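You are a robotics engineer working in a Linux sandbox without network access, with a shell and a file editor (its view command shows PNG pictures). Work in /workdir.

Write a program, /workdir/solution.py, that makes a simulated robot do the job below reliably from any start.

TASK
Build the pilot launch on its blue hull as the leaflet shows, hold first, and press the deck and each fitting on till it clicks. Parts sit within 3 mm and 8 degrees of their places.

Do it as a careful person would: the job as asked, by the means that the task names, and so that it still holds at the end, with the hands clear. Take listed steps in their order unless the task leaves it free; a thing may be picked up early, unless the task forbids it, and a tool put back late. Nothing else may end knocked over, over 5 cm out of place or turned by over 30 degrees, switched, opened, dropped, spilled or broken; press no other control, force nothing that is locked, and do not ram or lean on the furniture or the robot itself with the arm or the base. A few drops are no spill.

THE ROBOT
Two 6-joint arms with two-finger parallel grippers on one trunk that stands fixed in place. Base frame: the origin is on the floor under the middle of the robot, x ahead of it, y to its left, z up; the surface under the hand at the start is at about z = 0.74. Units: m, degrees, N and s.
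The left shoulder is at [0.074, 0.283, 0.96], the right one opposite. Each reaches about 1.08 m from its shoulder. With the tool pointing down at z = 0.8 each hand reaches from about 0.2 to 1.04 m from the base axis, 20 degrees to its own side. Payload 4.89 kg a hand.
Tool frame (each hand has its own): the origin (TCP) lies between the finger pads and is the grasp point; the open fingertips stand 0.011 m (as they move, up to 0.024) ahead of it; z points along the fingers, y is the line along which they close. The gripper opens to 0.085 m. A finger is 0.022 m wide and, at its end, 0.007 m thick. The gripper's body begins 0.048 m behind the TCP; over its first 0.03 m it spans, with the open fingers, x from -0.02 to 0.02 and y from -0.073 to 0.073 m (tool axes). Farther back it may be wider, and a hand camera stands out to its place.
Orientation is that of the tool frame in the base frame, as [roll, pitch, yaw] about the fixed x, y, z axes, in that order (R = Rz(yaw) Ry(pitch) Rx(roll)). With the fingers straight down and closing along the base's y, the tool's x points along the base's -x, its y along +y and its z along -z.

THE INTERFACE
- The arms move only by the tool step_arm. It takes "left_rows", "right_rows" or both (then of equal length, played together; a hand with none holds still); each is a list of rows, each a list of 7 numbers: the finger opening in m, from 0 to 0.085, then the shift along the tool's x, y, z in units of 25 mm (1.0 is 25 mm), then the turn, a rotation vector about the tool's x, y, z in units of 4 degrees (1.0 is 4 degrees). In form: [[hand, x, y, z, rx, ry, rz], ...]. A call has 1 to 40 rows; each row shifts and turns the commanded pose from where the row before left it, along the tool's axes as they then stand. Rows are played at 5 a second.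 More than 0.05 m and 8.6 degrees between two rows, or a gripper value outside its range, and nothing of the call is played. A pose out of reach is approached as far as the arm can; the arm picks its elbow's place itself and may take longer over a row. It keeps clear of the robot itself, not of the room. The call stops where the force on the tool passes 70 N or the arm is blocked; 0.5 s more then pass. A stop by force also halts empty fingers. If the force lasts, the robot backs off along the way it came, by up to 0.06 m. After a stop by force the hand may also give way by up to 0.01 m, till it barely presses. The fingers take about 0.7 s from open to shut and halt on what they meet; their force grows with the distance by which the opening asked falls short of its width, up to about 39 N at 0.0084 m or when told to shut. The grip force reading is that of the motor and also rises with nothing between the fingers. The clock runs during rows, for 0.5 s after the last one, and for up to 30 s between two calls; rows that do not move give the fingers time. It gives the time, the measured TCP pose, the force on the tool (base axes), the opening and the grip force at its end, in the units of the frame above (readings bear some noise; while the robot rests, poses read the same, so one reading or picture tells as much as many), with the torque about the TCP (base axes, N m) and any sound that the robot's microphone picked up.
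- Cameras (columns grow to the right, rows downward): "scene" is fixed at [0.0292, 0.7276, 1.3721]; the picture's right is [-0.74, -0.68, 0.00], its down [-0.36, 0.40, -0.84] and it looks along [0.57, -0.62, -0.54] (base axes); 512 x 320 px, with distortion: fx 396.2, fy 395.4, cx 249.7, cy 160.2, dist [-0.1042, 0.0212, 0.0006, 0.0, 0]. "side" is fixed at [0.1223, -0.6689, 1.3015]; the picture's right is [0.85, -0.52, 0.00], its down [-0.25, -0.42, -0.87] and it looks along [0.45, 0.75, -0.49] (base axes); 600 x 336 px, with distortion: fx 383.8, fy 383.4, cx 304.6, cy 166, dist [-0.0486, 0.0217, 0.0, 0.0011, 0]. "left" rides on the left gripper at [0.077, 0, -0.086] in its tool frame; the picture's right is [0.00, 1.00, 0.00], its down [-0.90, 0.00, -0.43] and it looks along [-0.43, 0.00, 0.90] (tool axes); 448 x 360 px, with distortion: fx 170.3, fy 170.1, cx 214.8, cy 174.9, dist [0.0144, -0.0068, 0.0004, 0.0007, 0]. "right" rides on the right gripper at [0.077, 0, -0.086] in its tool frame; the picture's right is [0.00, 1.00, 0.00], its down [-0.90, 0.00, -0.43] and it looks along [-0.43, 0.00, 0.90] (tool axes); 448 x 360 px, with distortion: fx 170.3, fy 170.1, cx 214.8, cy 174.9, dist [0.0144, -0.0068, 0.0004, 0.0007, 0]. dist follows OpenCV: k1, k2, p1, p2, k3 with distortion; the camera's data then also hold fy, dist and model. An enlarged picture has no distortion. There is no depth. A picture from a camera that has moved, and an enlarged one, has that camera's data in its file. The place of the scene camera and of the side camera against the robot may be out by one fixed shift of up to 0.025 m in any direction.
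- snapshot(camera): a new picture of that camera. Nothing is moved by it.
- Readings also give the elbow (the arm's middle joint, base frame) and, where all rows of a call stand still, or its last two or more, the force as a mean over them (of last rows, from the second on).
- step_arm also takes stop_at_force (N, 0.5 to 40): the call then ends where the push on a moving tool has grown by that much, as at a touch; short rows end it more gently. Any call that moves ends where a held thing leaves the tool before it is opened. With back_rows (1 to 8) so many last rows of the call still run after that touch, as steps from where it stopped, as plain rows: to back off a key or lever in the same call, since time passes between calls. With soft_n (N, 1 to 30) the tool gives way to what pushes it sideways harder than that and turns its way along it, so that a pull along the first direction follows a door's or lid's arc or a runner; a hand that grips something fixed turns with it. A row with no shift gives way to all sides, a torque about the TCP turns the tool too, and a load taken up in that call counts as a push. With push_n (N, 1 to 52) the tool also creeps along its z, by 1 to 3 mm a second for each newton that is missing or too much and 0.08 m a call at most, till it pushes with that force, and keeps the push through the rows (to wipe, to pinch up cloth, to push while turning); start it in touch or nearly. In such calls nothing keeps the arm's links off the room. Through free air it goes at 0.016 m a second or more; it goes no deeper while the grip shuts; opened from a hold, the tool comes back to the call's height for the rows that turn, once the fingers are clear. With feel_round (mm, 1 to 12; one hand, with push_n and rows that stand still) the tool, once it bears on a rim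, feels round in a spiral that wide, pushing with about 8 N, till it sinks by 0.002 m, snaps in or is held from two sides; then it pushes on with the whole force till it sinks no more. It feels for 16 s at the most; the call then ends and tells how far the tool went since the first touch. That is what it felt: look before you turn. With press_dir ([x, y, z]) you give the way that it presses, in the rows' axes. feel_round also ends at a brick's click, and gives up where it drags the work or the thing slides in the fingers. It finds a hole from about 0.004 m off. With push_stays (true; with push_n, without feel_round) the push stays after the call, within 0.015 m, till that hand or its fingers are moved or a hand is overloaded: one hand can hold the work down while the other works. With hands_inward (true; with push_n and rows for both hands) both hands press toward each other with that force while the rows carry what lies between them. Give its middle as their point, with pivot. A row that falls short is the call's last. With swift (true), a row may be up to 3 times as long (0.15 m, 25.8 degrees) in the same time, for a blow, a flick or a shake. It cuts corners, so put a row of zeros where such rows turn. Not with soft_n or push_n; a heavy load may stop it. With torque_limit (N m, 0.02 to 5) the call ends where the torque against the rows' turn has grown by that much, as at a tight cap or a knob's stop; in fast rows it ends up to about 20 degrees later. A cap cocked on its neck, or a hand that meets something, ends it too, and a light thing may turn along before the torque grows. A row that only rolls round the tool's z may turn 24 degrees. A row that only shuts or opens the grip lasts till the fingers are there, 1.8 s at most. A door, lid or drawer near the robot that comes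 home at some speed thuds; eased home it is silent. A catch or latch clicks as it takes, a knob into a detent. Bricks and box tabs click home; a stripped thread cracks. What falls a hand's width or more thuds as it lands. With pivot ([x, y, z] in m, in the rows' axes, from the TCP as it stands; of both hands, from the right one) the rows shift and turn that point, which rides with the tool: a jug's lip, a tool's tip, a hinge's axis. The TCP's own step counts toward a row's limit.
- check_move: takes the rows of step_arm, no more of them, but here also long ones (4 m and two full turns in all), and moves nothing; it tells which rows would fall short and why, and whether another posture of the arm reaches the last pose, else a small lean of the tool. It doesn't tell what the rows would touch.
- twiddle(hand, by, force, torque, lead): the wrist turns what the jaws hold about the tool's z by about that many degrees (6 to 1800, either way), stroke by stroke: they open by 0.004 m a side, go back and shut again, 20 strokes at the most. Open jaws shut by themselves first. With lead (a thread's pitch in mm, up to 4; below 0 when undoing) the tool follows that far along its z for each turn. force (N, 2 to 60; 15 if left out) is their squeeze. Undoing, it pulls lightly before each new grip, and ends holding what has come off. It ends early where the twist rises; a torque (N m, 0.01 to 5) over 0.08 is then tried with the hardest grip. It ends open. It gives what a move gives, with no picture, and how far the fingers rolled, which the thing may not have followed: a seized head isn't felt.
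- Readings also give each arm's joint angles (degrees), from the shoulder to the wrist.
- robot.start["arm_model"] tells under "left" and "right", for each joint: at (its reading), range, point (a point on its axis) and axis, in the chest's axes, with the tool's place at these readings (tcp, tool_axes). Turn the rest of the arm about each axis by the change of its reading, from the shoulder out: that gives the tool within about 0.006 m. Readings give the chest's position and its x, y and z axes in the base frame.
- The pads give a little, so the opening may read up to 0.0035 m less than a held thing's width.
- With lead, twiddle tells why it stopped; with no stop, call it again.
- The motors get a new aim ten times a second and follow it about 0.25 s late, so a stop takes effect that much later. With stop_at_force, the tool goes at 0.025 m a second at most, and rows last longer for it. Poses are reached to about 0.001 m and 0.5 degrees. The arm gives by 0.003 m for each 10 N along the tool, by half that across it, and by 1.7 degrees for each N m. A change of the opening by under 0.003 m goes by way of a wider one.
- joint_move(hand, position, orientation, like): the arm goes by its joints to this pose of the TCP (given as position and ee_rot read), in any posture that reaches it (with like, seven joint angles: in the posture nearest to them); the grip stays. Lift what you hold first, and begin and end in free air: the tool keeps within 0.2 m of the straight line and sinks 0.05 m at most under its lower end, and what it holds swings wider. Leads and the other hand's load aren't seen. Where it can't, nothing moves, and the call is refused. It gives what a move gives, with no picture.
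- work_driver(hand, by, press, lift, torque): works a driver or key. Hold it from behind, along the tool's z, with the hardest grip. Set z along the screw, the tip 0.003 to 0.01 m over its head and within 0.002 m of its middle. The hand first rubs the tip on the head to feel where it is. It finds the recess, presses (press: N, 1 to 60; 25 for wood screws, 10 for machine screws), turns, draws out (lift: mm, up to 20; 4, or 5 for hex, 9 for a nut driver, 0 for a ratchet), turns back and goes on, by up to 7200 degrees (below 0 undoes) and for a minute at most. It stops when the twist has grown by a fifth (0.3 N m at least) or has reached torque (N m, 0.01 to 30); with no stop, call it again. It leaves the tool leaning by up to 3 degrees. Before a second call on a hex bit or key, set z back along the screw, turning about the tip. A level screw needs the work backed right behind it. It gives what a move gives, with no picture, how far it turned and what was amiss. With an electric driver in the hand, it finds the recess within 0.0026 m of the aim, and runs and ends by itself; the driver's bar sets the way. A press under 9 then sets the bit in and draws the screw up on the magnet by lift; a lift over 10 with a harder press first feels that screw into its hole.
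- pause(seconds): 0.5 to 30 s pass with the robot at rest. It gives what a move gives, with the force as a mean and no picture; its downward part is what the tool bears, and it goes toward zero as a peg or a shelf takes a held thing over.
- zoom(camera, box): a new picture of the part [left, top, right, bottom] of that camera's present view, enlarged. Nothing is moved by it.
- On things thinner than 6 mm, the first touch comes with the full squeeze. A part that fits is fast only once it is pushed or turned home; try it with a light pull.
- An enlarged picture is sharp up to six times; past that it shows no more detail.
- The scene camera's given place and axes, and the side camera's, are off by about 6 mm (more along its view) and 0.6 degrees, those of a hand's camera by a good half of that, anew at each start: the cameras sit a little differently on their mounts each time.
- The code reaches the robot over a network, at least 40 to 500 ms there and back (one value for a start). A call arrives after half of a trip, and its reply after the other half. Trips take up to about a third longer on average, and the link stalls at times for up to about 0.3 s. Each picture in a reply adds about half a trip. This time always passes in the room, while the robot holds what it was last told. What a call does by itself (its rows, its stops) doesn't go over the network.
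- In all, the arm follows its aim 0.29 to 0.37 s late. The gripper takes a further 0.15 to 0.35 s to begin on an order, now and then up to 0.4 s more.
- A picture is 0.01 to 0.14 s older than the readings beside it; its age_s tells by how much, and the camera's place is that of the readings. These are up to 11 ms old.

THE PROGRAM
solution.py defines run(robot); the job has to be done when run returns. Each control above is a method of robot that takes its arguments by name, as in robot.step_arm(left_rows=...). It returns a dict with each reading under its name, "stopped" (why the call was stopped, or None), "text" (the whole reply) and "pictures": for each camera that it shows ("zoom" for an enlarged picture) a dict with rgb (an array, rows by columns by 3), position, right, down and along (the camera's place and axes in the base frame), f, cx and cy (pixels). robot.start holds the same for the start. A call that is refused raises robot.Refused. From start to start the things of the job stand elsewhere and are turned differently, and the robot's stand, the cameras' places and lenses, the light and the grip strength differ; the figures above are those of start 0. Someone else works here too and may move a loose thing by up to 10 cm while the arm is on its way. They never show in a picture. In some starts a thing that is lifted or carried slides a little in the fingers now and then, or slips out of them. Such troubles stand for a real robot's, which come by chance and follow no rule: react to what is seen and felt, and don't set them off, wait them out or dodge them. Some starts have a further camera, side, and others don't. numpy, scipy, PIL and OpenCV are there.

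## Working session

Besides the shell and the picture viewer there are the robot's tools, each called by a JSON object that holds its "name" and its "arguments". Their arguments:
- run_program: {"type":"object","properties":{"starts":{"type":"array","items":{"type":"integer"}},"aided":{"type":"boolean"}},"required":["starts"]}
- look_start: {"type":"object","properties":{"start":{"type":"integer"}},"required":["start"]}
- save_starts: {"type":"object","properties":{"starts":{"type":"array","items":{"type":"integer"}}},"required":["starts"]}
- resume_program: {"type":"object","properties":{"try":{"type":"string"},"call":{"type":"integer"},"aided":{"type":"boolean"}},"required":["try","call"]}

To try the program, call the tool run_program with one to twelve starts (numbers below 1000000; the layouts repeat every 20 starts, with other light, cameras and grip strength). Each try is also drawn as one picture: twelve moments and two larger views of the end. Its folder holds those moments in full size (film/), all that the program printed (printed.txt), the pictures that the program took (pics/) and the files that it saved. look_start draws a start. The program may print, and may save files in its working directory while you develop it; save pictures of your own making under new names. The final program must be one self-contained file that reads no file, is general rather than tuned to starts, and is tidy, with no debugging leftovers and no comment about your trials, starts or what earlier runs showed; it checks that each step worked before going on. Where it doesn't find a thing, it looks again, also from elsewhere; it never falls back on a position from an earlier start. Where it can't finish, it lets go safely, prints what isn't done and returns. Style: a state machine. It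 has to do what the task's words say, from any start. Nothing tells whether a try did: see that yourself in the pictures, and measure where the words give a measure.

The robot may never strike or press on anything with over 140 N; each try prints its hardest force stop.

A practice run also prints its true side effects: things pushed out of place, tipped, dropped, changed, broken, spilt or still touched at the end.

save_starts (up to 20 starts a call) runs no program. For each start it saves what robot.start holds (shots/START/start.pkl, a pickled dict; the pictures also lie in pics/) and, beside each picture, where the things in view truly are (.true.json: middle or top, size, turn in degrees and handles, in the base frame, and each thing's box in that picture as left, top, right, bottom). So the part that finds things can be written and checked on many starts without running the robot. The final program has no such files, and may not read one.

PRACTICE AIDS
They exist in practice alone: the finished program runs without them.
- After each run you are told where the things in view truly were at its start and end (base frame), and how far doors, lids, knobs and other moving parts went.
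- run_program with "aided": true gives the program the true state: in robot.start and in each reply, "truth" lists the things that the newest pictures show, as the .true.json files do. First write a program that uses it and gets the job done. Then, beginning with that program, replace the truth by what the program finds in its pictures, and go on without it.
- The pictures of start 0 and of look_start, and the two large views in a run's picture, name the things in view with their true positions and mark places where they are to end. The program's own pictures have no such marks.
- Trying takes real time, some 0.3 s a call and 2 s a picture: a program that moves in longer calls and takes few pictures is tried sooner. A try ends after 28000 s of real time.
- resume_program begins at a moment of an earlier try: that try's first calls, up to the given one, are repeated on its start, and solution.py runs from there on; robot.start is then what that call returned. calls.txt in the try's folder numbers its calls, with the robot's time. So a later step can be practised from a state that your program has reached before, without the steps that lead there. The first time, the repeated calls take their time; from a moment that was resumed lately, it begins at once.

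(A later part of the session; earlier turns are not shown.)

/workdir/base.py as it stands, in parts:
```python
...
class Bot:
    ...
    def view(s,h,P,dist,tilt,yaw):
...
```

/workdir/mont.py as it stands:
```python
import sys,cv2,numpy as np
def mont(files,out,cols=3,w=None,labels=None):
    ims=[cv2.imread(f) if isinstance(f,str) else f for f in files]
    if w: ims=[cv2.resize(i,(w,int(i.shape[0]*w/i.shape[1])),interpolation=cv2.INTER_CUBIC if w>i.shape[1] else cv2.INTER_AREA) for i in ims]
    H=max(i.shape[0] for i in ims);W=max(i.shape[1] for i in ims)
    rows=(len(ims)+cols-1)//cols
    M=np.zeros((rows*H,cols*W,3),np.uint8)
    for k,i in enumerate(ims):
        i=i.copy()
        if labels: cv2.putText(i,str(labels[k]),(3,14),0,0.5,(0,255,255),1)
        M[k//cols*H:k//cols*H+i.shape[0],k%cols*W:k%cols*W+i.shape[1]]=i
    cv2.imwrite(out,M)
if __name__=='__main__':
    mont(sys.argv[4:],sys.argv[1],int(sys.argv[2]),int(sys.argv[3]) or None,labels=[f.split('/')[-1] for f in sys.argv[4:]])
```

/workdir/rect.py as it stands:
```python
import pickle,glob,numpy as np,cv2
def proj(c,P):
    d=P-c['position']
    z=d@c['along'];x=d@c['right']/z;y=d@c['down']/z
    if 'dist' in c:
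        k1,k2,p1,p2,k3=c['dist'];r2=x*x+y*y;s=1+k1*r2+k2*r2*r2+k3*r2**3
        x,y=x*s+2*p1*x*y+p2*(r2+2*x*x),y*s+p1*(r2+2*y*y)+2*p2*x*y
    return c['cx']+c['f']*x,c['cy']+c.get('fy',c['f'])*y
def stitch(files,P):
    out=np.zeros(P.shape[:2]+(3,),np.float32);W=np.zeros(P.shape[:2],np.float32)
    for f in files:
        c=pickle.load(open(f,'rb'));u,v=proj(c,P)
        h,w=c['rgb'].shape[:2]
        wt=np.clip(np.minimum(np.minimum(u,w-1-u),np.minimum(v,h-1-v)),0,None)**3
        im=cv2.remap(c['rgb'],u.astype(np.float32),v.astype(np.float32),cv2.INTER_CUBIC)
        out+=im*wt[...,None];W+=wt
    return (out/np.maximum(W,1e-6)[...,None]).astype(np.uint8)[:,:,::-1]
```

{"name": "run_program", "arguments": {"starts": [0]}}

```text
start 0: the program ran to its end; ended at 169 s after 126 calls; force stops 0; side effects: none; picture: runs/006_start0/film.png
truly, at the start (base frame, m): steering servo middle [0.71, 0.348, 0.753], turned 55.0 degrees; launch motor middle [0.505, 0.391, 0.75], turned 17.0 degrees; launch battery middle [0.779, 0.429, 0.75], turned 20.0 degrees; trim weight middle [0.374, 0.089, 0.748], turned -43.0 degrees; main deck middle [0.457, 0.182, 0.758], turned -87.0 degrees; deck bollard middle [0.758, 0.128, 0.75], turned 122.0 degrees; deck bollard middle [0.382, 0.314, 0.75], turned -32.0 degrees; deck bollard middle [0.722, 0.226, 0.75], turned 5.0 degrees; deck bollard middle [0.583, 0.399, 0.75], turned -102.0 degrees; towing post middle [0.818, -0.26, 0.753], turned -165.0 degrees; anchor winch middle [0.386, -0.239, 0.753], turned -45.0 degrees; launch cabin middle [0.486, 0.013, 0.756], turned 116.0 degrees; life raft middle [0.727, 0.051, 0.753], turned -96.0 degrees; mushroom vent middle [0.425, -0.081, 0.75], turned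 -154.0 degrees; smoke stack middle [0.488, -0.145, 0.757], turned -118.0 degrees; wheelhouse middle [0.75, -0.17, 0.756], turned -105.0 degrees
truly, at the end (base frame, m): steering servo middle [0.71, 0.348, 0.753], turned 55.0 degrees; launch motor middle [0.505, 0.391, 0.75], turned 17.0 degrees; launch battery middle [0.779, 0.429, 0.75], turned 20.0 degrees; trim weight middle [0.374, 0.089, 0.748], turned -43.0 degrees; main deck middle [0.457, 0.182, 0.758], turned -87.0 degrees; deck bollard middle [0.758, 0.128, 0.75], turned 122.0 degrees; deck bollard middle [0.382, 0.314, 0.75], turned -32.0 degrees; deck bollard middle [0.722, 0.226, 0.75], turned 5.0 degrees; deck bollard middle [0.583, 0.399, 0.75], turned -102.0 degrees; towing post middle [0.818, -0.26, 0.753], turned -165.0 degrees; anchor winch middle [0.386, -0.239, 0.753], turned -45.0 degrees; launch cabin middle [0.486, 0.013, 0.756], turned 116.0 degrees; life raft middle [0.727, 0.051, 0.753], turned -96.0 degrees; mushroom vent middle [0.425, -0.081, 0.75], turned -154.0 degrees; smoke stack middle [0.488, -0.145, 0.757], turned -118.0 degrees; wheelhouse middle [0.75, -0.17, 0.756], turned -105.0 degrees
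4] 0.0 28.8 None
touch 0 49.7 [0.6304, -0.2201, 0.7638] [-180.0, -0.4, -180.0] [0.3, 0.2, 1.4] 0.0 28.9 stopped in row 14 (right hand): the force on the tool changed by as much as was asked; the commanded pose now lies on the row's line, as far along as the tool got
time_s: 49.7
left_position: [0.4487, 0.5994, 1.0496]
left_ee_rot: [180.0, 0.0, -180.0]
left_contact_force: [-0.5, 0.7, -0.1]
left_moment: [0.0, 0.02, 0.03]
left_finger_gap: 0.0851
left_grasp_force: 0.1
left_joint angles: [-43.0, -10.3, 0.0, 113.0, 102.7, 90.0, -43.0]
left_elbow: [0.0107, 0.3597, 1.3772]
right_position: [0.6304, -0.2201, 0.7638]
right_ee_rot: [-180.0, -0.4, -180.0]
right_contact_force: [0.3, 0.2, 1.4]
right_moment: [0.0, -0.01, 0.01]
right_finger_gap: 0.0
right_grasp_force: 28.9
right_joint angles: [6.5, 34.7, 0.0, 105.9, 140.2, 90.0, 6.5]
right_elbow: [0.3012, -0.3846, 1.3112]
right joints allow a turn about the tool's z of: [160.0, -180.0]
chest position: [-0.0, -0.0001, 0.9602]
chest axes: [[1.0, 0.0, 0.0], [0.0, 1.0, 0.0], [0.0, 0.0, 1.0]]
stopped in row 14 (right hand): the force on the tool changed by as much as was asked; the commanded pose now lies on the row's line, as far along as the tool got
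+1z 51.0 [0.6304, -0.2201, 0.7638] [180.0, -0.3, -180.0] [-0.2, 0.1, 1.8] 0.0 28.5 None
+1z 52.4 [0.6303, -0.2202, 0.7638] [179.9, -0.2, -180.0] [1.2, 1.9, 4.1] 0.0 28.4 None
+1z 53.7 [0.6303, -0.2202, 0.7637] [179.9, -0.1, 180.0] [-0.1, 1.9, 6.4] 0.0 28.8 None
+1z 55.1 [0.6302, -0.2201, 0.7637] [180.0, -0.1, 180.0] [0.4, -0.3, 8.7] 0.0 28.1 None
push 57.4 [0.6302, -0.2201, 0.7637] [180.0, 0.0, 180.0] [-2.2, 0.2, 20.6] 0.0 29.0 None
time_s: 57.4
left_position: [0.4483, 0.5995, 1.0497]
left_ee_rot: [180.0, 0.0, -180.0]
left_contact_force: [-0.2, -0.6, 0.4]
left_mean force: [-0.17, 0.13, 0.01]
left_moment: [0.01, 0.01, -0.02]
left_finger_gap: 0.0851
left_grasp_force: 0.1
left_joint angles: [-43.0, -10.3, 0.0, 113.0, 102.7, 90.0, -43.0]
left_elbow: [0.0107, 0.3597, 1.3772]
right_position: [0.6302, -0.2201, 0.7637]
right_ee_rot: [180.0, 0.0, 180.0]
right_contact_force: [-2.2, 0.2, 20.6]
right_mean force: [-2.01, -1.24, 19.07]
right_moment: [-0.03, 0.02, 0.01]
right_finger_gap: 0.0
right_grasp_force: 29.0
right_joint angles: [6.5, 34.7, 0.0, 106.1, 140.8, 90.0, 6.5]
right_elbow: [0.2994, -0.3873, 1.3094]
right joints allow a turn about the tool's z of: [160.0, -180.0]
chest position: [-0.0004, -0.0, 0.9602]
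chest axes: [[1.0, 0.0, 0.0005], [0.0, 1.0, -0.0001], [-0.0005, 0.0001, 1.0]]
```

```bash
cd /workdir; head -29 runs/006_start0/printed.txt | cut -c1-130; cd runs/006_start0;  python3 ../../mont.py ../../pics/a.png 4 0 G0.png G1.png G2.png G3.png F0.png F1.png F2.png F3.png H01.png H04.png H06.png H10.png
```

```text
go .62 -.2 .86 4.3 [0.6208, -0.2006, 0.8603] [179.9, -0.1, -180.0] [0.6, -0.1, -0.5] 0.085 0.0 None
pause 5.8 [0.6207, -0.2004, 0.8605] [-180.0, 0.0, -180.0] [-1.0, 0.5, 0.0] 0.085 0.0 None
zero 6.8 [0.6207, -0.2004, 0.8605] [-180.0, 0.0, -180.0] [0.8, 0.3, -0.2] 0.085 0.1 None
zero 7.7 [0.6207, -0.2004, 0.8605] [-180.0, 0.0, -180.0] [-0.5, 0.5, 0.3] 0.085 0.0 None
+.5y 8.7 [0.6207, -0.2004, 0.8605] [-180.0, 0.0, -180.0] [-0.2, 0.5, 0.2] 0.085 0.1 None
+.5y 9.6 [0.6198, -0.1996, 0.8595] [-180.0, 0.0, -180.0] [-0.2, -0.2, -0.3] 0.085 0.0 None
+.5y 10.5 [0.6198, -0.1997, 0.8596] [-180.0, 0.0, -180.0] [0.6, 0.1, 0.0] 0.085 0.1 None
+.5y 11.5 [0.62, -0.1984, 0.8593] [-180.0, 0.0, -180.0] [0.2, 0.6, -0.6] 0.085 0.1 None
-.5y 12.4 [0.6201, -0.1985, 0.8594] [-180.0, 0.0, -180.0] [0.2, 0.3, 0.2] 0.085 0.1 None
-.5y 13.3 [0.6199, -0.2, 0.8596] [-180.0, 0.0, -180.0] [0.0, -0.3, 1.0] 0.085 0.0 None
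-.5y 14.3 [0.6199, -0.1999, 0.8597] [-180.0, 0.0, -180.0] [0.0, -0.2, -0.7] 0.085 0.1 None
-.5y 15.2 [0.6199, -0.1999, 0.8597] [-180.0, 0.0, -180.0] [-0.5, 0.6, -0.6] 0.085 0.0 None
again 16.1 [0.6205, -0.2006, 0.8605] [-180.0, 0.0, -180.0] [-0.4, -0.1, 0.0] 0.085 0.0 None
again 17.1 [0.62, -0.1998, 0.8595] [-180.0, 0.0, -180.0] [0.3, 0.5, -0.4] 0.085 0.1 None
again 18.0 [0.62, -0.1997, 0.8604] [-180.0, 0.0, -180.0] [0.0, 0.1, 0.9] 0.085 0.1 None
above 19.4 [0.6296, -0.2203, 0.7752] [-180.0, 0.0, -180.0] [0.9, -0.5, -0.6] 0.085 0.0 None
touch 0.085 25.2 [0.6296, -0.2204, 0.7507] [-180.0, 0.0, -180.0] [1.3, 1.0, 0.6] 0.085 0.2 stopped in row 26 (right hand): the for
above 27.8 [0.6303, -0.2205, 0.7747] [-180.0, 0.1, -180.0] [-0.6, 0.7, -0.3] 0.0605 0.0 None
touch 0.06 31.9 [0.6306, -0.2204, 0.7588] [-180.0, 0.1, -180.0] [-0.1, -0.3, 0.2] 0.0605 0.1 stopped in row 18 (right hand): the f
above 34.4 [0.6308, -0.2202, 0.7747] [-180.0, -0.6, 180.0] [-1.2, -0.5, -0.3] 0.0404 0.0 None
touch 0.04 38.1 [0.6318, -0.2194, 0.7626] [-180.0, -0.6, 180.0] [0.3, 0.8, -0.6] 0.0404 0.3 stopped in row 16 (right hand): the fo
above 40.7 [0.6299, -0.2196, 0.7745] [180.0, 0.2, -180.0] [0.4, -0.3, 0.8] 0.0203 0.0 None
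touch 0.02 43.8 [0.6303, -0.2197, 0.764] [180.0, 0.1, -180.0] [-0.9, -0.3, 0.0] 0.0203 0.1 stopped in row 13 (right hand): the for
above 46.4 [0.6303, -0.2199, 0.7752] [-180.0, -0.4, -180.0] [0.3, -0.4, 0.4] 0.0 28.8 None
touch 0 49.7 [0.6304, -0.2201, 0.7638] [-180.0, -0.4, -180.0] [0.3, 0.2, 1.4] 0.0 28.9 stopped in row 14 (right hand): the force o
time_s: 49.7
left_position: [0.4487, 0.5994, 1.0496]
left_ee_rot: [180.0, 0.0, -180.0]
left_contact_force: [-0.5, 0.7, -0.1]
```

View /workdir/pics/a.png

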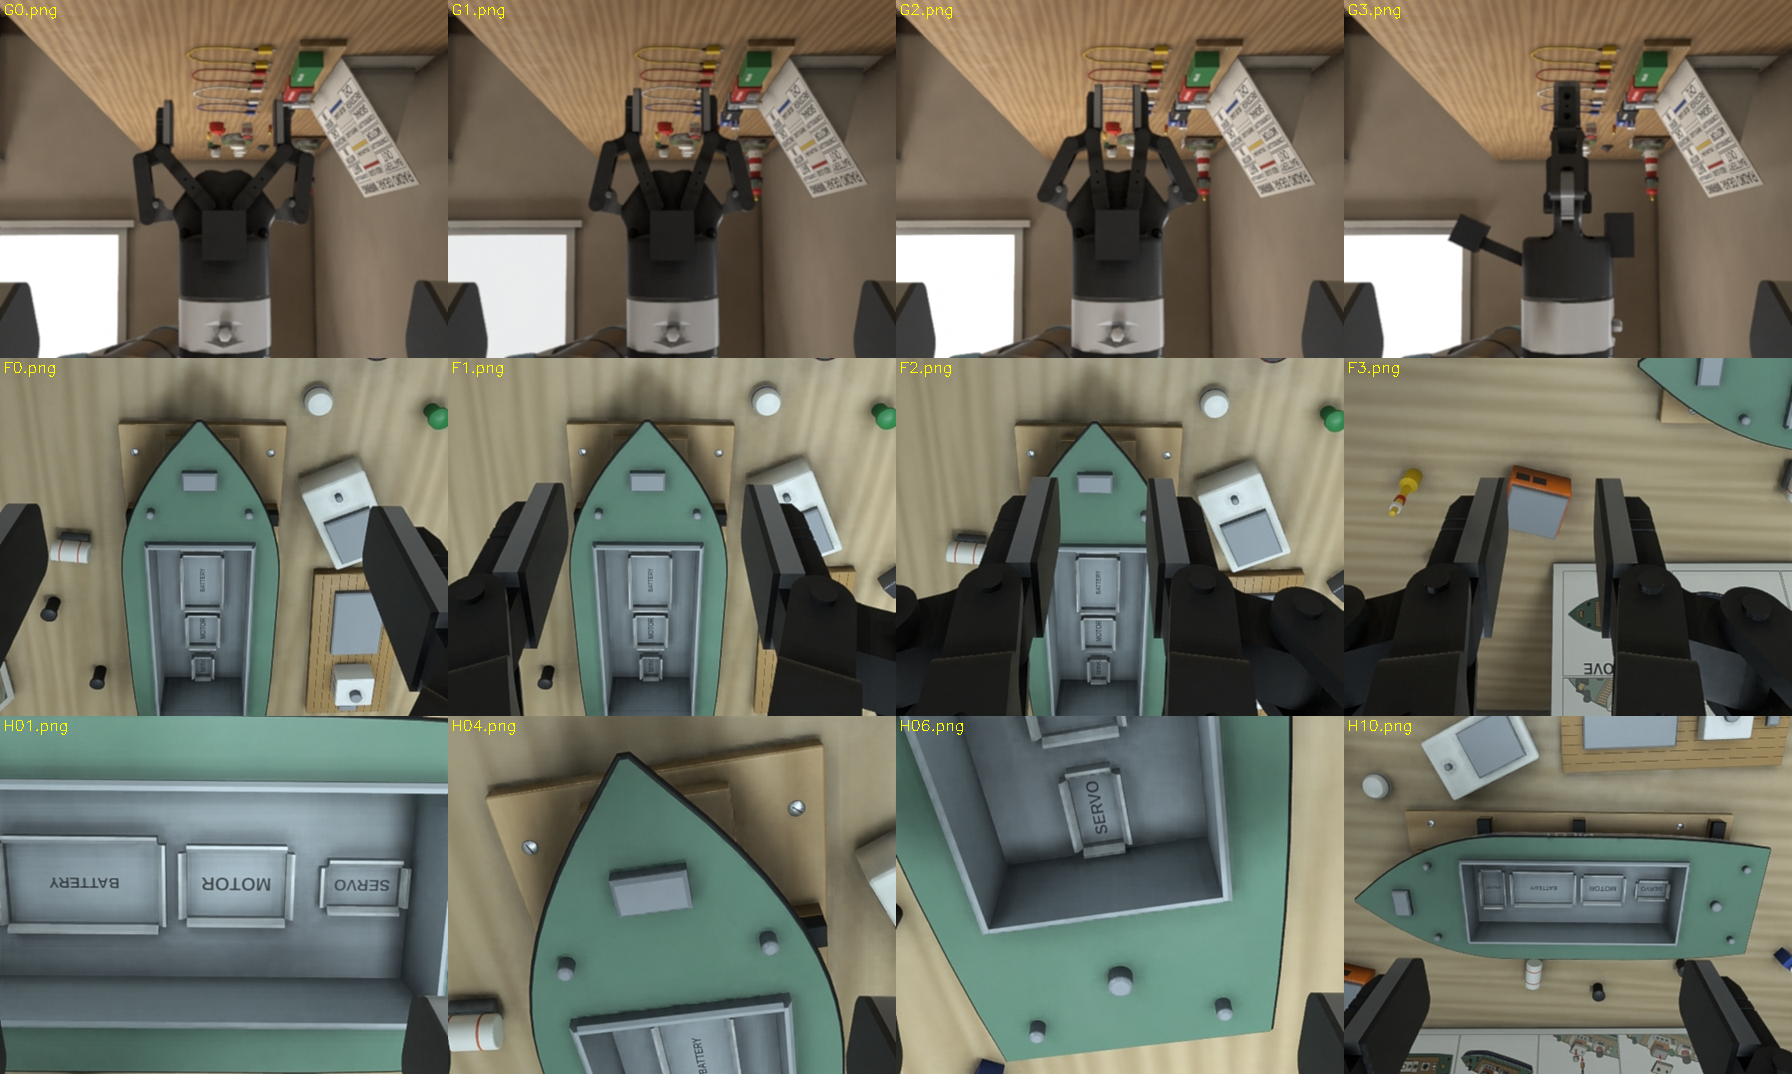

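```bash
cd /workdir; cat > ortho.py <<'E'
import pickle,numpy as np,cv2
from rect import proj
def ortho(c,x0,x1,y0,y1,z,res=0.0004):
    X,Y=np.meshgrid(np.arange(x1,x0,-res),np.arange(y1,y0,-res),indexing='ij')
    P=np.stack([X,Y,np.full_like(X,z)],-1);u,v=proj(c,P)
    return cv2.remap(c['rgb'],u.astype(np.float32),v.astype(np.float32),cv2.INTER_CUBIC)[:,:,::-1]
E
python3 - <<'E'
from ortho import *
from scipy.optimize import least_squares
L=lambda n:pickle.load(open(f'runs/004_start0/{n}.pkl','rb'))
def ray(c,u,v):
    d=c['along']+c['right']*(u-c['cx'])/c['f']+c['down']*(v-c['cy'])/c['f'];return c['position'],d
def back(c,u,v,z):
    p,d=ray(c,u,v);return p+d*(z-p[2])/d[2]
def tri(obs):
    A=0;b=0
    for c,u,v in obs:
        p,d=ray(c,u,v);d=d/np.linalg.norm(d);M=np.eye(3)-np.outer(d,d);A=A+M;b=b+M@p
    return np.linalg.solve(A,b)
np.set_printoptions(precision=4,suppress=True)
z0,z1,z2=L('hullz0'),L('hullz1'),L('hullz2')
print('battery txt',tri([(z1,608-448,541-360),(z2,1322-896+2,543-360)]),'motor',tri([(z0,80,462-360),(z1,737-448,542-360)]),'ballast',tri([(z1,498-448,540-360),(z2,1211-896,543-360)]))
for n,(c,u,v) in dict(bow=(z2,919-896,539-360),w1=(z2,1012-896,507-360),w2=(z2,1053-896,574-360),p1=(z2,1105-896,447-360),p2=(z2,1103-896,635-360),c1=(z2,1177-896,433-360),c2=(z2,1175-896,651-360),c3=(z0,229,564-360),p3=(z0,302,464-360),p4=(z0,348,551-360),p5=(z0,357,373-360),st=(z0,388,590-360)).items():
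    print(n,back(c,u,v,0.805),back(c,u,v,0.811))
E
cd runs/006_start0; python3 - <<'E'
import cv2,numpy as np
a=cv2.resize(cv2.imread('H01.png')[60:300],None,fx=2.6,fy=2.6,interpolation=cv2.INTER_CUBIC)
b=cv2.resize(cv2.imread('H05.png')[:240],None,fx=2.6,fy=2.6,interpolation=cv2.INTER_CUBIC)
cv2.imwrite('../../pics/a.png',np.vstack([a,b]))
E
```

```text
battery txt [0.6115 0.0608 0.7755] motor [0.6116 0.1184 0.7719] ballast [0.6114 0.0114 0.7737]
bow [ 0.6102 -0.1059  0.805 ] [ 0.6101 -0.1036  0.811 ]
w1 [ 0.5979 -0.0704  0.805 ] [ 0.5982 -0.0691  0.811 ]
w2 [ 0.6234 -0.0547  0.805 ] [ 0.623  -0.0539  0.811 ]
p1 [ 0.5748 -0.0349  0.805 ] [ 0.5759 -0.0347  0.811 ]
p2 [ 0.6468 -0.0355  0.805 ] [ 0.6456 -0.0353  0.811 ]
c1 [ 0.5694 -0.0074  0.805 ] [ 0.5707 -0.0081  0.811 ]
c2 [ 0.6528 -0.0079  0.805 ] [ 0.6515 -0.0086  0.811 ]
c3 [0.6533 0.188  0.805 ] [0.652  0.1879 0.811 ]
p3 [0.6118 0.2176 0.805 ] [0.6117 0.2166 0.811 ]
p4 [0.6478 0.2378 0.805 ] [0.6466 0.2362 0.811 ]
p5 [0.5762 0.2384 0.805 ] [0.5771 0.2368 0.811 ]
st [0.6646 0.2554 0.805 ] [0.663  0.2534 0.811 ]
```

View /workdir/pics/a.png

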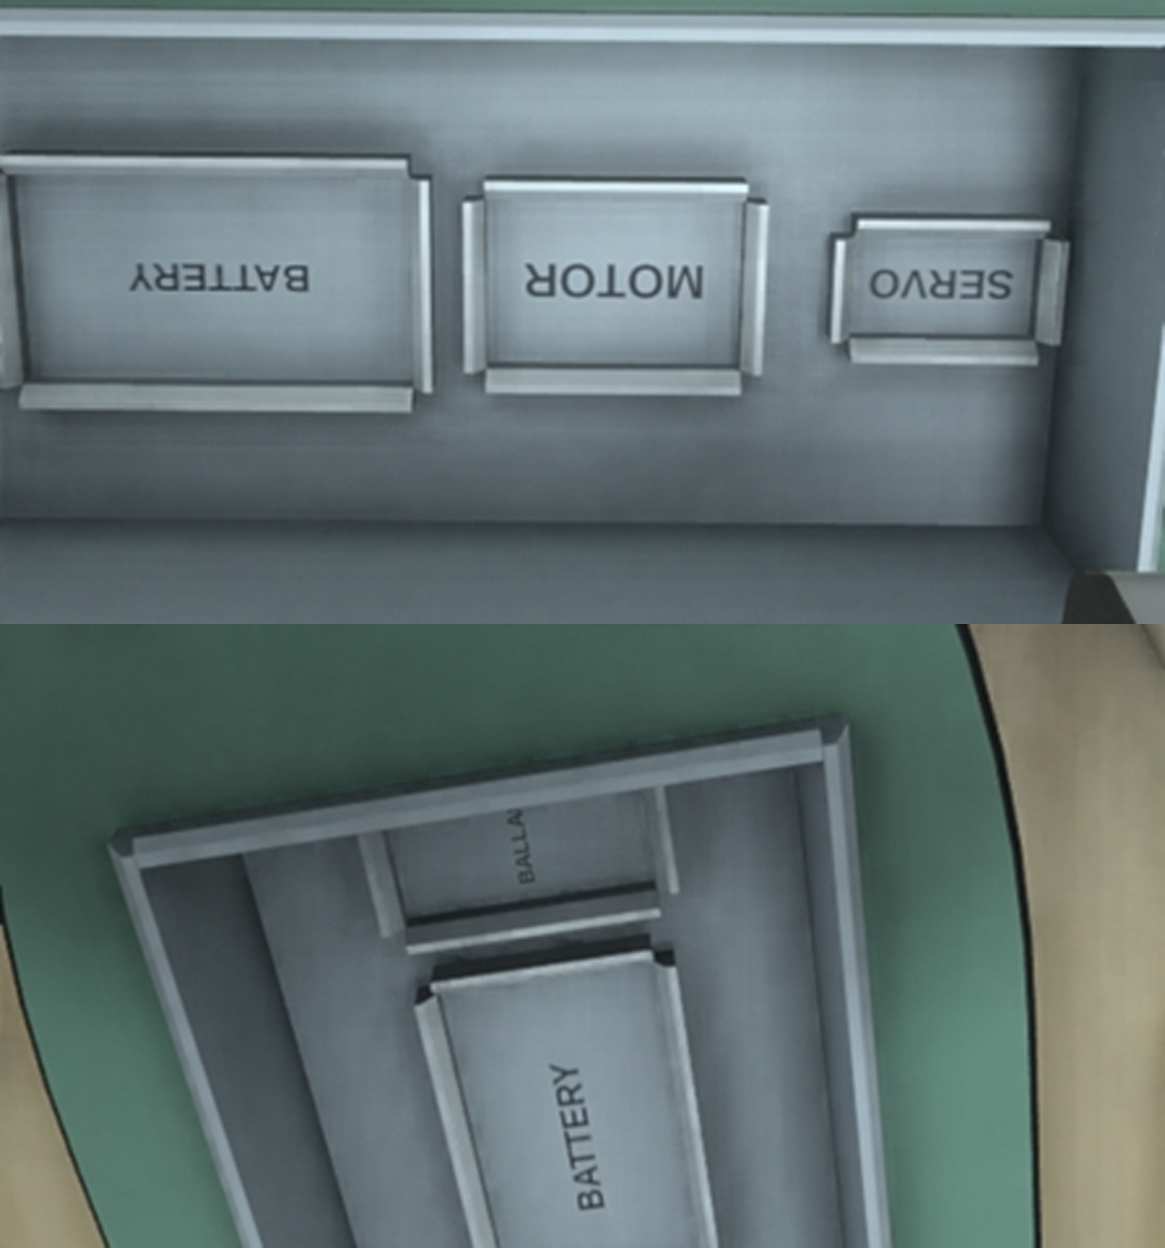

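```bash
mkdir -p /workdir/src; cd /workdir; cat > src/a_head.py <<'E'
"""Builds the pilot launch: finds hull and parts with the hand cameras, then fits the parts in the leaflet's order."""
from dataclasses import dataclass, field

import cv2
import numpy as np
from scipy import ndimage
from scipy.spatial import ConvexHull
from scipy.spatial.transform import Rotation

MM = 0.001
TABLE = 0.74
HANDS = ("left", "right")
UP = np.array([0.0, 0.0, 1.0])


# ---------------------------------------------------------------- poses

def turn(vector):
    """Rotation matrix of a rotation vector in degrees."""
    return cv2.Rodrigues(np.radians(np.asarray(vector, float)))[0]


def turn_of(matrix):
    return Rotation.from_matrix(matrix).as_rotvec(degrees=True)


def pose(position=(0, 0, 0), rotation=None, yaw=0.0):
    out = np.eye(4)
    out[:3, :3] = turn([0, 0, yaw]) if rotation is None else rotation
    out[:3, 3] = position
    return out


def inverse(frame):
    return pose(-frame[:3, :3].T @ frame[:3, 3], frame[:3, :3].T)


def carry(frame, points):
    return np.asarray(points) @ frame[:3, :3].T + frame[:3, 3]


def shifted(frame, shift):
    return pose(frame[:3, 3] + shift, frame[:3, :3])


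def twist(vector):
    """Pose of a shift in m followed by a rotation vector in degrees."""
    return pose(vector[:3], turn(vector[3:]))


def yaw_of(frame):
    return np.degrees(np.arctan2(frame[1, 0], frame[0, 0]))


def wrap(angle, period=360.0):
    return (angle + period / 2) % period - period / 2


def unit(vectors):
    return vectors / np.maximum(np.linalg.norm(vectors, axis=-1, keepdims=True), 1e-12)


def apart(a, b):
    """Distance and angle between two poses."""
    return np.linalg.norm(a[:3, 3] - b[:3, 3]), np.linalg.norm(turn_of(a[:3, :3].T @ b[:3, :3]))


E
cat > src/b_shape.py <<'E'
# ---------------------------------------------------------------- shapes

class Solid:
    """A convex body of one colour, given by its corners in mm."""

    def __init__(self, corners, tone, fillet=0.0):
        self.corners = np.asarray(corners, float) * MM
        self.tone, self.fillet = tone, fillet * MM
        self.mesh = ConvexHull(self.corners)
        self.planes = np.unique(self.mesh.equations.round(7), axis=0)

    def edge_samples(self, spacing):
        """Rows of point, direction, both face normals, length and fillet along every edge."""
        rows = []
        normals = self.mesh.equations[:, :3]
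        for face, neighbours in enumerate(self.mesh.neighbors):
            for k, other in enumerate(neighbours):
                if other < face or normals[face] @ normals[other] > 0.9999:
                    continue
                a, b = self.corners[np.delete(self.mesh.simplices[face], k)]
                length = np.linalg.norm(b - a)
                count = max(1, round(length / spacing))
                fillet = self.fillet if normals[face] @ normals[other] < 0.2 else 0.0
                for share in (np.arange(count) + 0.5) / count:
                    rows.append([*(a + share * (b - a)), *((b - a) / length), *normals[face], *normals[other],
                                 length / count, fillet])
        return np.array(rows)

    def skin_samples(self, spacing):
        """Evenly strewn points of the surface and their normals."""
        triangles = self.corners[self.mesh.simplices]
        sides = triangles[:, 1:] - triangles[:, :1]
        areas = np.cumsum(np.linalg.norm(np.cross(sides[:, 0], sides[:, 1]), axis=1) / 2)
        count = max(4, int(areas[-1] / spacing ** 2))
        faces = np.searchsorted(areas, (np.arange(count) + 0.5) / count * areas[-1])
        shares = np.outer(np.arange(1, count + 1), [0.754878, 0.569840]) % 1
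        shares = np.where(shares.sum(1, keepdims=True) > 1, 1 - shares, shares)
        points = triangles[faces, 0] + np.einsum("nk,nkd->nd", shares, sides[faces])
        return points, self.mesh.equations[faces, :3]

    def hides(self, points, eye):
        """Whether this body stands between each point and the eye."""
        rays = unit(eye - points)
        depth = (points + 0.5 * MM * rays) @ self.planes[:, :3].T + self.planes[:, 3] + 0.03 * MM
        slope = rays @ self.planes[:, :3].T
        cross = -depth / np.where(np.abs(slope) < 1e-9, 1e-9, slope)
        enter = np.where(slope < -1e-9, cross, 0.0).max(1).clip(0)
        return enter < np.where(slope >= -1e-9, cross, 1.0).min(1)


def block(length, width, bottom, top, tone, x=0.0, y=0.0, fillet=0.0, chamfer=0.0):
    levels = [(bottom, 0.0), (top, chamfer)] + ([(top - chamfer, 0.0)] if chamfer else [])
    return Solid([(x + i * (length / 2 - inset), y + j * (width / 2 - inset), z)
                  for z, inset in levels for i in (-1, 1) for j in (-1, 1)], tone, fillet)


def turned(profile, tone, x=0.0, y=0.0, z=0.0, axis="z", fillet=0.0):
    """A body of revolution from (radius, place along the axis) pairs."""
    angles = np.linspace(0, 2 * np.pi, 32, endpoint=False)
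    points = np.array([(r * np.cos(a), r * np.sin(a), h) for r, h in profile for a in angles])
    order = {"z": [0, 1, 2], "y": [0, 2, 1], "x": [2, 0, 1]}[axis]
    return Solid(points[:, order] + (x, y, z), tone, fillet)


def peg(radius, bottom, top, x=0.0, y=0.0, chamfer=1.0):
    return turned([(radius, bottom), (radius, top - chamfer), (radius - chamfer, top)], "grey", x, y)


class Shape:
    """Solids in one frame, with the sample points that pictures are compared with."""

    def __init__(self, solids, spacing=1.5, unseen=()):
        self.solids = list(solids) + list(unseen)
        edges = [solid.edge_samples(spacing * MM) for solid in solids]
        self.edge_owner = np.concatenate([np.full(len(rows), k) for k, rows in enumerate(edges)])
        self.edges = np.vstack(edges)
        skins = [solid.skin_samples(1.5 * spacing * MM) for solid in solids]
        self.skin_owner = np.concatenate([np.full(len(points), k) for k, (points, _) in enumerate(skins)])
        self.skin = np.vstack([points for points, _ in skins])
        self.skin_normal = np.vstack([normals for _, normals in skins])
        self.corners = np.vstack([solid.corners for solid in self.solids])
        self.low, self.high = self.corners.min(0), self.corners.max(0)
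        self.middle = (self.low + self.high) / 2
        self.radius = np.linalg.norm(self.corners - self.middle, axis=1).max()

    def hides(self, points, eye, owners=None):
        hidden = np.zeros(len(points), bool)
        for k, solid in enumerate(self.solids):
            test = ~hidden if owners is None else ~hidden & (owners != k)
            if test.any():
                hidden[test] = solid.hides(points[test], eye)
        return hidden

    def outline(self, eye):
        """Points, directions and lengths of the contours and sharp creases seen from the eye."""
        point, first, second = self.edges[:, :3], self.edges[:, 6:9], self.edges[:, 9:12]
        facing_first = ((eye - point) * first).sum(1) > 0
        facing_second = ((eye - point) * second).sum(1) > 0
        contour = facing_first != facing_second
        crease = facing_first & facing_second & ((first * second).sum(1) < 0.75)
        index = np.flatnonzero(contour | crease)
        index = index[~self.hides(point[index], eye, self.edge_owner[index])]
        rows = self.edges[index]
        bisector = rows[:, 6:9] + rows[:, 9:12]
        outward = unit(np.cross(rows[:, 3:6], eye - rows[:, :3]))
        outward *= np.sign((outward * bisector).sum(1))[:, None]
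        outward = np.where(contour[index, None], outward, unit(bisector))
        return rows[:, :3] + rows[:, 13:] * (outward - bisector), rows[:, 3:6], rows[:, 12], index

    def face(self, eye):
        """Surface points seen from the eye, and the number of the solid that each lies on."""
        index = np.flatnonzero((unit(eye - self.skin) * self.skin_normal).sum(1) > 0.25)
        index = index[~self.hides(self.skin[index], eye, self.skin_owner[index])]
        return self.skin[index], self.skin_owner[index]


E
cat > src/d_view.py <<'E'
# ---------------------------------------------------------------- pictures

CAMERA = pose((0.077, 0, -0.086), np.column_stack([(0, 1, 0), unit(np.array([-0.9028, 0, -0.43])),
                                                    unit(np.array([-0.43, 0, 0.9028]))]))


class View:
    """An enlarged picture of a hand camera, with the camera's place and what stands in front of it."""

    def __init__(self, picture, hand, mount, screens=()):
        axes = np.column_stack([picture["right"], picture["down"], picture["along"]])
        self.given = pose(picture["position"], Rotation.from_matrix(axes).as_matrix())
        self.frame = self.given @ mount
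        self.hand, self.screens = hand, list(screens)
        self.f, self.centre = picture["f"], np.array([picture["cx"], picture["cy"]])
        self.rgb = np.asarray(picture["rgb"])
        self.size = np.array(self.rgb.shape[1::-1])
        root = np.sqrt(self.rgb.astype(np.float32) + 12)
        self.smooth = cv2.GaussianBlur(root / root.mean(), (0, 0), 0.9)

    @property
    def eye(self):
        return self.frame[:3, 3]

    def project(self, points):
        local = (np.asarray(points) - self.eye) @ self.frame[:3, :3]
        return self.centre + self.f * local[..., :2] / np.maximum(local[..., 2:], 1e-3)

    def on_level(self, pixels, height):
        """Where the rays through these pixels meet a level plane."""
        local = (np.asarray(pixels, float) - self.centre) / self.f
        rays = local @ self.frame[:3, :2].T + self.frame[:3, 2]
        return self.eye + rays * (height - self.eye[2]) / np.minimum(rays[..., 2:], -1e-3)

    def inside(self, pixels, margin=2):
        return ((pixels >= margin) & (pixels <= self.size - 1 - margin)).all(-1)

    def shows(self, points, margin=2):
        shown = self.inside(self.project(points), margin)
        for shape, frame in self.screens:
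            if shown.any():
                back = inverse(frame)
                shown[shown] = ~shape.hides(carry(back, points[shown]), carry(back, self.eye))
        return shown

    def outline(self, shape, frame):
        """The shape's visible edge points, their pixels, the normals there and the lengths in pixels."""
        points, directions, lengths, index = shape.outline(carry(inverse(frame), self.eye))
        points, directions = carry(frame, points), directions @ frame[:3, :3].T
        keep = self.shows(points)
        points, directions, lengths = points[keep], directions[keep], lengths[keep]
        pixels = self.project(points)
        steps = self.project(points + directions * lengths[:, None]) - pixels
        self.index = index[keep]
        return points, pixels, unit(steps) @ np.array([[0, -1.0], [1.0, 0]]), np.linalg.norm(steps, axis=1)

    def edge_offsets(self, pixels, normals, reach):
        """Offset along each normal to the most likely edge within reach pixels, and how clear that edge is."""
        half = int(2.5 * reach) + 3
        steps = np.arange(-half, half + 1.0)
        line = pixels[:, None] + steps[None, :, None] * normals[:, None]
        sideways = normals[:, None, ::-1] * (1.5, -1.5)
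        profile = sum(cv2.remap(self.smooth, (line + k * sideways).astype(np.float32), None, cv2.INTER_LINEAR,
                                borderMode=cv2.BORDER_REPLICATE) for k in (-1, 0, 1)) / 3
        slope = np.linalg.norm(profile[:, 2:] - profile[:, :-2], axis=2) / 2
        before, here, after = slope[:, :-2], slope[:, 1:-1], slope[:, 2:]
        place = steps[2:-2] + (0.5 * (before - after) / np.minimum(before - 2 * here + after, -1e-9)).clip(-1, 1)
        clear = ((here >= before) & (here > after)) * here ** 2 / (here ** 2 + 0.03 ** 2)
        best = (clear * np.sqrt(here) * np.exp(-0.5 * (place / reach) ** 2)).argmax(1)
        rows = np.arange(len(pixels))
        return place[rows, best], clear[rows, best]

    def measure(self, shape, frame, reach):
        """Edge points, how their pixel offsets change as they move, these offsets, and weights."""
        points, pixels, normals, lengths = self.outline(shape, frame)
        if not len(points):
            return points, points, lengths, lengths, lengths
        offsets, clear = self.edge_offsets(pixels, normals, reach)
        depth = (points - self.eye) @ self.frame[:3, 2]
        local = np.column_stack([self.f * normals, -((pixels - self.centre) * normals).sum(1)])
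        return points, local @ self.frame[:3, :3].T / depth[:, None], offsets, clear, lengths


def leverage(points, pulls, frame):
    """How the offsets of edge points change with a twist about the frame's axes."""
    axes = frame[:3, :3]
    return np.hstack([pulls @ axes, np.radians(np.cross(points - frame[:3, 3], pulls) @ axes)])


def robust_step(rows, offsets, weights, scale, spread, so_far):
    """Least-squares step that discounts outliers and keeps the total change within its likely spread."""
    step = np.zeros(rows.shape[1])
    for width in (2.0, 1.4, 1.0, 0.7, 0.7):
        trust = weights / (1 + ((offsets - rows @ step) / (width * scale)) ** 2) ** 2
        scaled = rows * spread
        normal = scaled.T @ (scaled * trust[:, None]) + np.eye(len(spread))
        step = spread * np.linalg.solve(normal, scaled.T @ (trust * offsets) - so_far / spread)
    return step


E
cat > lib.py <<'E'
import glob,pickle,sys,os
_here=os.path.dirname(os.path.abspath(__file__))
exec(compile(''.join(open(f).read() for f in sorted(glob.glob(_here+'/src/[a-y]_*.py'))),'SRC','exec'))
np.set_printoptions(precision=4,suppress=True,linewidth=160)
from mont import mont
def draw(view,items,scale=2,crop=None):
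    im=cv2.resize(np.ascontiguousarray(view.rgb[:,:,::-1]),None,fx=scale,fy=scale,interpolation=cv2.INTER_CUBIC)
    allp=[]
    for shape,frame in items:
        _,px,_,_=view.outline(shape,frame)
        for p in px:
            q=(p+.5)*scale-.5;cv2.circle(im,(int(round(q[0])),int(round(q[1]))),1 if scale>1 else 0,(255,0,255),-1);allp.append(q)
    if crop and allp:
        c=((np.min(allp,0)+np.max(allp,0))/2).astype(int)
        im=cv2.getRectSubPix(im,(crop,crop),(float(c[0]),float(c[1])))
    return im
E
cat > geofit.py <<'E'
from lib import *
from scipy.spatial import cKDTree
def geofit(items,mounts,reaches,fitcam=True,verbose=True,camsp=1.0):
    """items: dict(make=fn(params)->Shape, par={name:val}, free=[names], frame=4x4, views=[View], spread=6vec)"""
    for it,reach in enumerate(reaches):
        cols=12;lay=[]
        for I in items: lay.append(cols);cols+=6+len(I['free'])
        A=[];B=[];W=[];tag=[]
        sp=np.zeros(cols);sp[:12]=np.tile([.004]*3+[.5]*3,2)*(camsp if fitcam else 1e-6)
        for n,(I,c0) in enumerate(zip(items,lay)):
            S=I['make'](I['par']);I['shape']=S
            sp[c0:c0+6]=I.get('spread',[.01,.01,1e-7,1e-5,1e-5,5]);sp[c0+6:c0+6+len(I['free'])]=0.5
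            def key(S):
                e=S.edges;return np.column_stack([e[:,:3],(e[:,6:9]+e[:,9:12])*.03,np.abs(e[:,3:6])*.03,S.edge_owner])
            D=[]
            for k in I['free']:
                S2=I['make']({**I['par'],k:I['par'][k]+0.02});j=cKDTree(key(S2)).query(key(S))[1]
                d=(S2.edges[j,:3]-S.edges[:,:3]);t=S.edges[:,3:6];d-=t*(d*t).sum(1)[:,None]
                d[np.linalg.norm(d,axis=1)>0.0002]=0
                d-= (S2.edges[j,13:]-S.edges[:,13:])*0.3*(S.edges[:,6:9]+S.edges[:,9:12])
                D.append(d/0.02@I['frame'][:3,:3].T)
            for v in I['views']:
                v.frame=v.given@mounts[v.hand]
                P,g,r,w,l=v.measure(S,I['frame'],reach*v.f/1000 if reach>3 else reach)
                J=np.zeros((len(P),cols));h=HANDS.index(v.hand)*6
                J[:,h:h+6]=-leverage(P,g,v.frame);J[:,c0:c0+6]=leverage(P,g,I['frame'])
                for k,d in enumerate(D):J[:,c0+6+k]=(d[v.index]*g).sum(1)
                A.append(J);B.append(r);W.append(w*l/10);tag.append(np.full(len(P),n))
        A=np.vstack(A);B=np.concatenate(B);W=np.concatenate(W);tag=np.concatenate(tag)
        st=robust_step(A,B,W,max(reach*0.7,1.0),sp,np.zeros(cols))
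        for k,h in enumerate(HANDS):mounts[h]=mounts[h]@twist(st[6*k:6*k+6])
        for I,c0 in zip(items,lay):
            I['frame']=I['frame']@twist(st[c0:c0+6])
            for k,n in enumerate(I['free']):I['par'][n]+=float(np.clip(st[c0+6+k],-1,1))
    for I in items:
        I['shape']=I['make'](I['par'])
        for v in I['views']:v.frame=v.given@mounts[v.hand]
    if verbose:
        for h in HANDS:print(h,mounts[h][:3,3]*1000,turn_of(mounts[h][:3,:3]))
        for n,I in enumerate(items):
            m=tag==n
            print(I.get('name'),I['frame'][:3,3],round(yaw_of(I['frame']),1),'med %.2f'%np.median(np.abs(B[m])),'in %.2f'%np.average(np.abs(B[m])<1,weights=W[m]),{k:round(I['par'][k],2) for k in I['free']})
def load(f,hand,mounts=None):
    return View(pickle.load(open(f,'rb')),hand,np.eye(4))
E
cat > fit1.py <<'E'
from geofit import *
M={}
M['servo']=(lambda p:Shape([block(26,14,0,p['h'],'blue',fillet=p['f']),turned([(p['r'],p['z']),(p['r'],p['t'])],'white')]),dict(h=22,f=.8,r=6.5,z=24.5,t=27),[0.71,0.348],55,'left')
M['weight']=(lambda p:Shape([block(p['l'],p['w'],0,p['h'],'dark',fillet=p['f'])]),dict(l=18,w=34,h=16,f=1),[0.374,0.089],-43,'right')
M['battery']=(lambda p:Shape([block(p['l'],p['w'],0,p['h'],'green',fillet=p['f'])]),dict(l=56,w=30,h=20,f=3),[0.779,0.429],20,'left')
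M['bollard']=(lambda p:Shape([turned([(p['r'],0),(p['r'],p['a'])],'dark'),turned([(p['r'],p['a']),(p['R'],p['b']),(p['R'],p['c']),(p['q'],p['t'])],'dark')]),dict(r=6.5,a=15,R=8,b=17,c=19,q=6,t=20),[0.583,0.399],0,'left')
M['vent']=(lambda p:Shape([turned([(p['r'],0),(p['r'],p['a'])],'green'),turned([(p['r'],p['a']),(p['R'],p['b']),(p['R'],p['c']),(p['q'],p['t'])],'green')]),dict(r=6.5,a=13,R=9,b=15,c=19,q=6,t=21),[0.425,-0.081],0,'right')
M['stack']=(lambda p:Shape([turned([(p['r'],0),(p['r'],p['a'])],'red'),turned([(p['r'],p['a']),(p['r'],p['b'])],'white'),turned([(p['r'],p['b']),(p['r'],p['c'])],'red'),turned([(p['R'],p['c']),(p['R'],p['t'])],'dark')]),dict(r=13,a=16,R=13.2,b=21,c=25,t=34),[0.488,-0.145],0,'right')
M['wheelhouse']=(lambda p:Shape([block(p['l'],p['w'],0,p['h'],'orange',fillet=p['f']),block(p['L'],p['W'],p['h'],p['t'],'grey',chamfer=p['c'])]),dict(l=52,w=46,h=28,f=2,L=47.5,W=41.5,t=33,c=1.5),[0.75,-0.17],-105,'right')
items=[]
for n,(mk,par,xy,yaw,h) in M.items():
    items.append(dict(name=n,make=mk,par=par,free=[],frame=pose([*xy,.74],yaw=yaw),views=[load(f'runs/005_start0/{n}_{k}.pkl',h) for k in range(4)]))
mounts={h:np.eye(4) for h in HANDS}
for I in items:I['spread']=[1e-7]*3+[1e-5]*3
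geofit(items,mounts,[16,16,12,12,8,8,5])
for I in items:I['spread']=[.01,.01,1e-7,1e-5,1e-5,5 if I['name'] in('servo','weight','battery','wheelhouse') else 1e-5]
geofit(items,mounts,[5,4,3,3])
for I in items:I['free']=[k for k in I['par'] if not (I['name'] in('weight','battery','wheelhouse') and k in 'lw')]
geofit(items,mounts,[4,3,3,2,2,2,2])
pickle.dump(mounts,open('mounts0.pkl','wb'))
mont([draw(v,[(I['shape'],I['frame'])],1,240) for I in items for v in I['views']],'pics/a.png',8)
E
time python3 fit1.py
```

```text
left [-1.6601 -2.0873 -8.1667] [-0.1696  0.506   0.1961]
right [ 3.9323  2.783  -5.7085] [ 0.9452  0.4495 -0.7944]
servo [0.71  0.348 0.74 ] 55.0 med 1.86 in 0.32 {}
weight [0.374 0.089 0.74 ] -43.0 med 1.42 in 0.35 {}
battery [0.779 0.429 0.74 ] 20.0 med 2.50 in 0.19 {}
bollard [0.583 0.399 0.74 ] -0.0 med 2.31 in 0.24 {}
vent [ 0.425 -0.081  0.74 ] -0.0 med 0.93 in 0.44 {}
stack [ 0.488 -0.145  0.74 ] -0.0 med 1.08 in 0.46 {}
wheelhouse [ 0.75 -0.17  0.74] -105.0 med 1.35 in 0.46 {}
left [-0.7331 -5.5517 -8.8049] [-0.8007  0.5568  0.0441]
right [ 2.7277  0.8904 -5.7474] [ 0.4933  0.6861 -0.6155]
servo [0.7091 0.3488 0.74  ] 55.6 med 0.68 in 0.64 {}
weight [0.3746 0.0892 0.74  ] -42.3 med 0.60 in 0.79 {}
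battery [0.7773 0.4305 0.74  ] 19.7 med 1.06 in 0.52 {}
bollard [0.5818 0.4    0.74  ] -0.0 med 0.80 in 0.59 {}
vent [ 0.425 -0.081  0.74 ] -0.0 med 0.54 in 0.59 {}
stack [ 0.4881 -0.1453  0.74  ] -0.0 med 0.86 in 0.54 {}
wheelhouse [ 0.7497 -0.1703  0.74  ] -105.2 med 0.67 in 0.66 {}
left [-0.842  -4.5118 -6.8594] [-0.5335  0.5849 -0.0924]
right [ 2.3746  0.7172 -7.4879] [ 0.4092  0.7663 -0.5296]
servo [0.7091 0.3489 0.74  ] 55.8 med 0.36 in 0.87 {'h': 21.74, 'f': 0.62, 'r': 6.63, 'z': 25.06, 't': 26.97}
weight [0.3747 0.0892 0.74  ] -42.4 med 0.40 in 0.83 {'h': 16.19, 'f': 1.06}
battery [0.7773 0.4304 0.74  ] 20.0 med 0.56 in 0.74 {'h': 20.61, 'f': 5.09}
bollard [0.5819 0.4    0.74  ] -0.0 med 0.26 in 0.93 {'r': 6.46, 'a': 16.0, 'R': 8.06, 'b': 15.88, 'c': 18.14, 'q': 5.97, 't': 19.9}
vent [ 0.4251 -0.081   0.74  ] -0.0 med 0.47 in 0.89 {'r': 6.48, 'a': 12.8, 'R': 9.08, 'b': 15.13, 'c': 18.12, 'q': 5.73, 't': 20.63}
stack [ 0.488  -0.1453  0.74  ] -0.0 med 0.22 in 0.92 {'r': 13.14, 'a': 16.7, 'R': 13.21, 'b': 22.27, 'c': 26.12, 't': 34.47}
wheelhouse [ 0.7498 -0.1704  0.74  ] -105.2 med 0.49 in 0.79 {'h': 27.07, 'f': -0.49, 'L': 47.84, 'W': 41.8, 't': 33.25, 'c': 1.48}
real	0m4.739s
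user	0m6.483s
sys	0m0.215s
```

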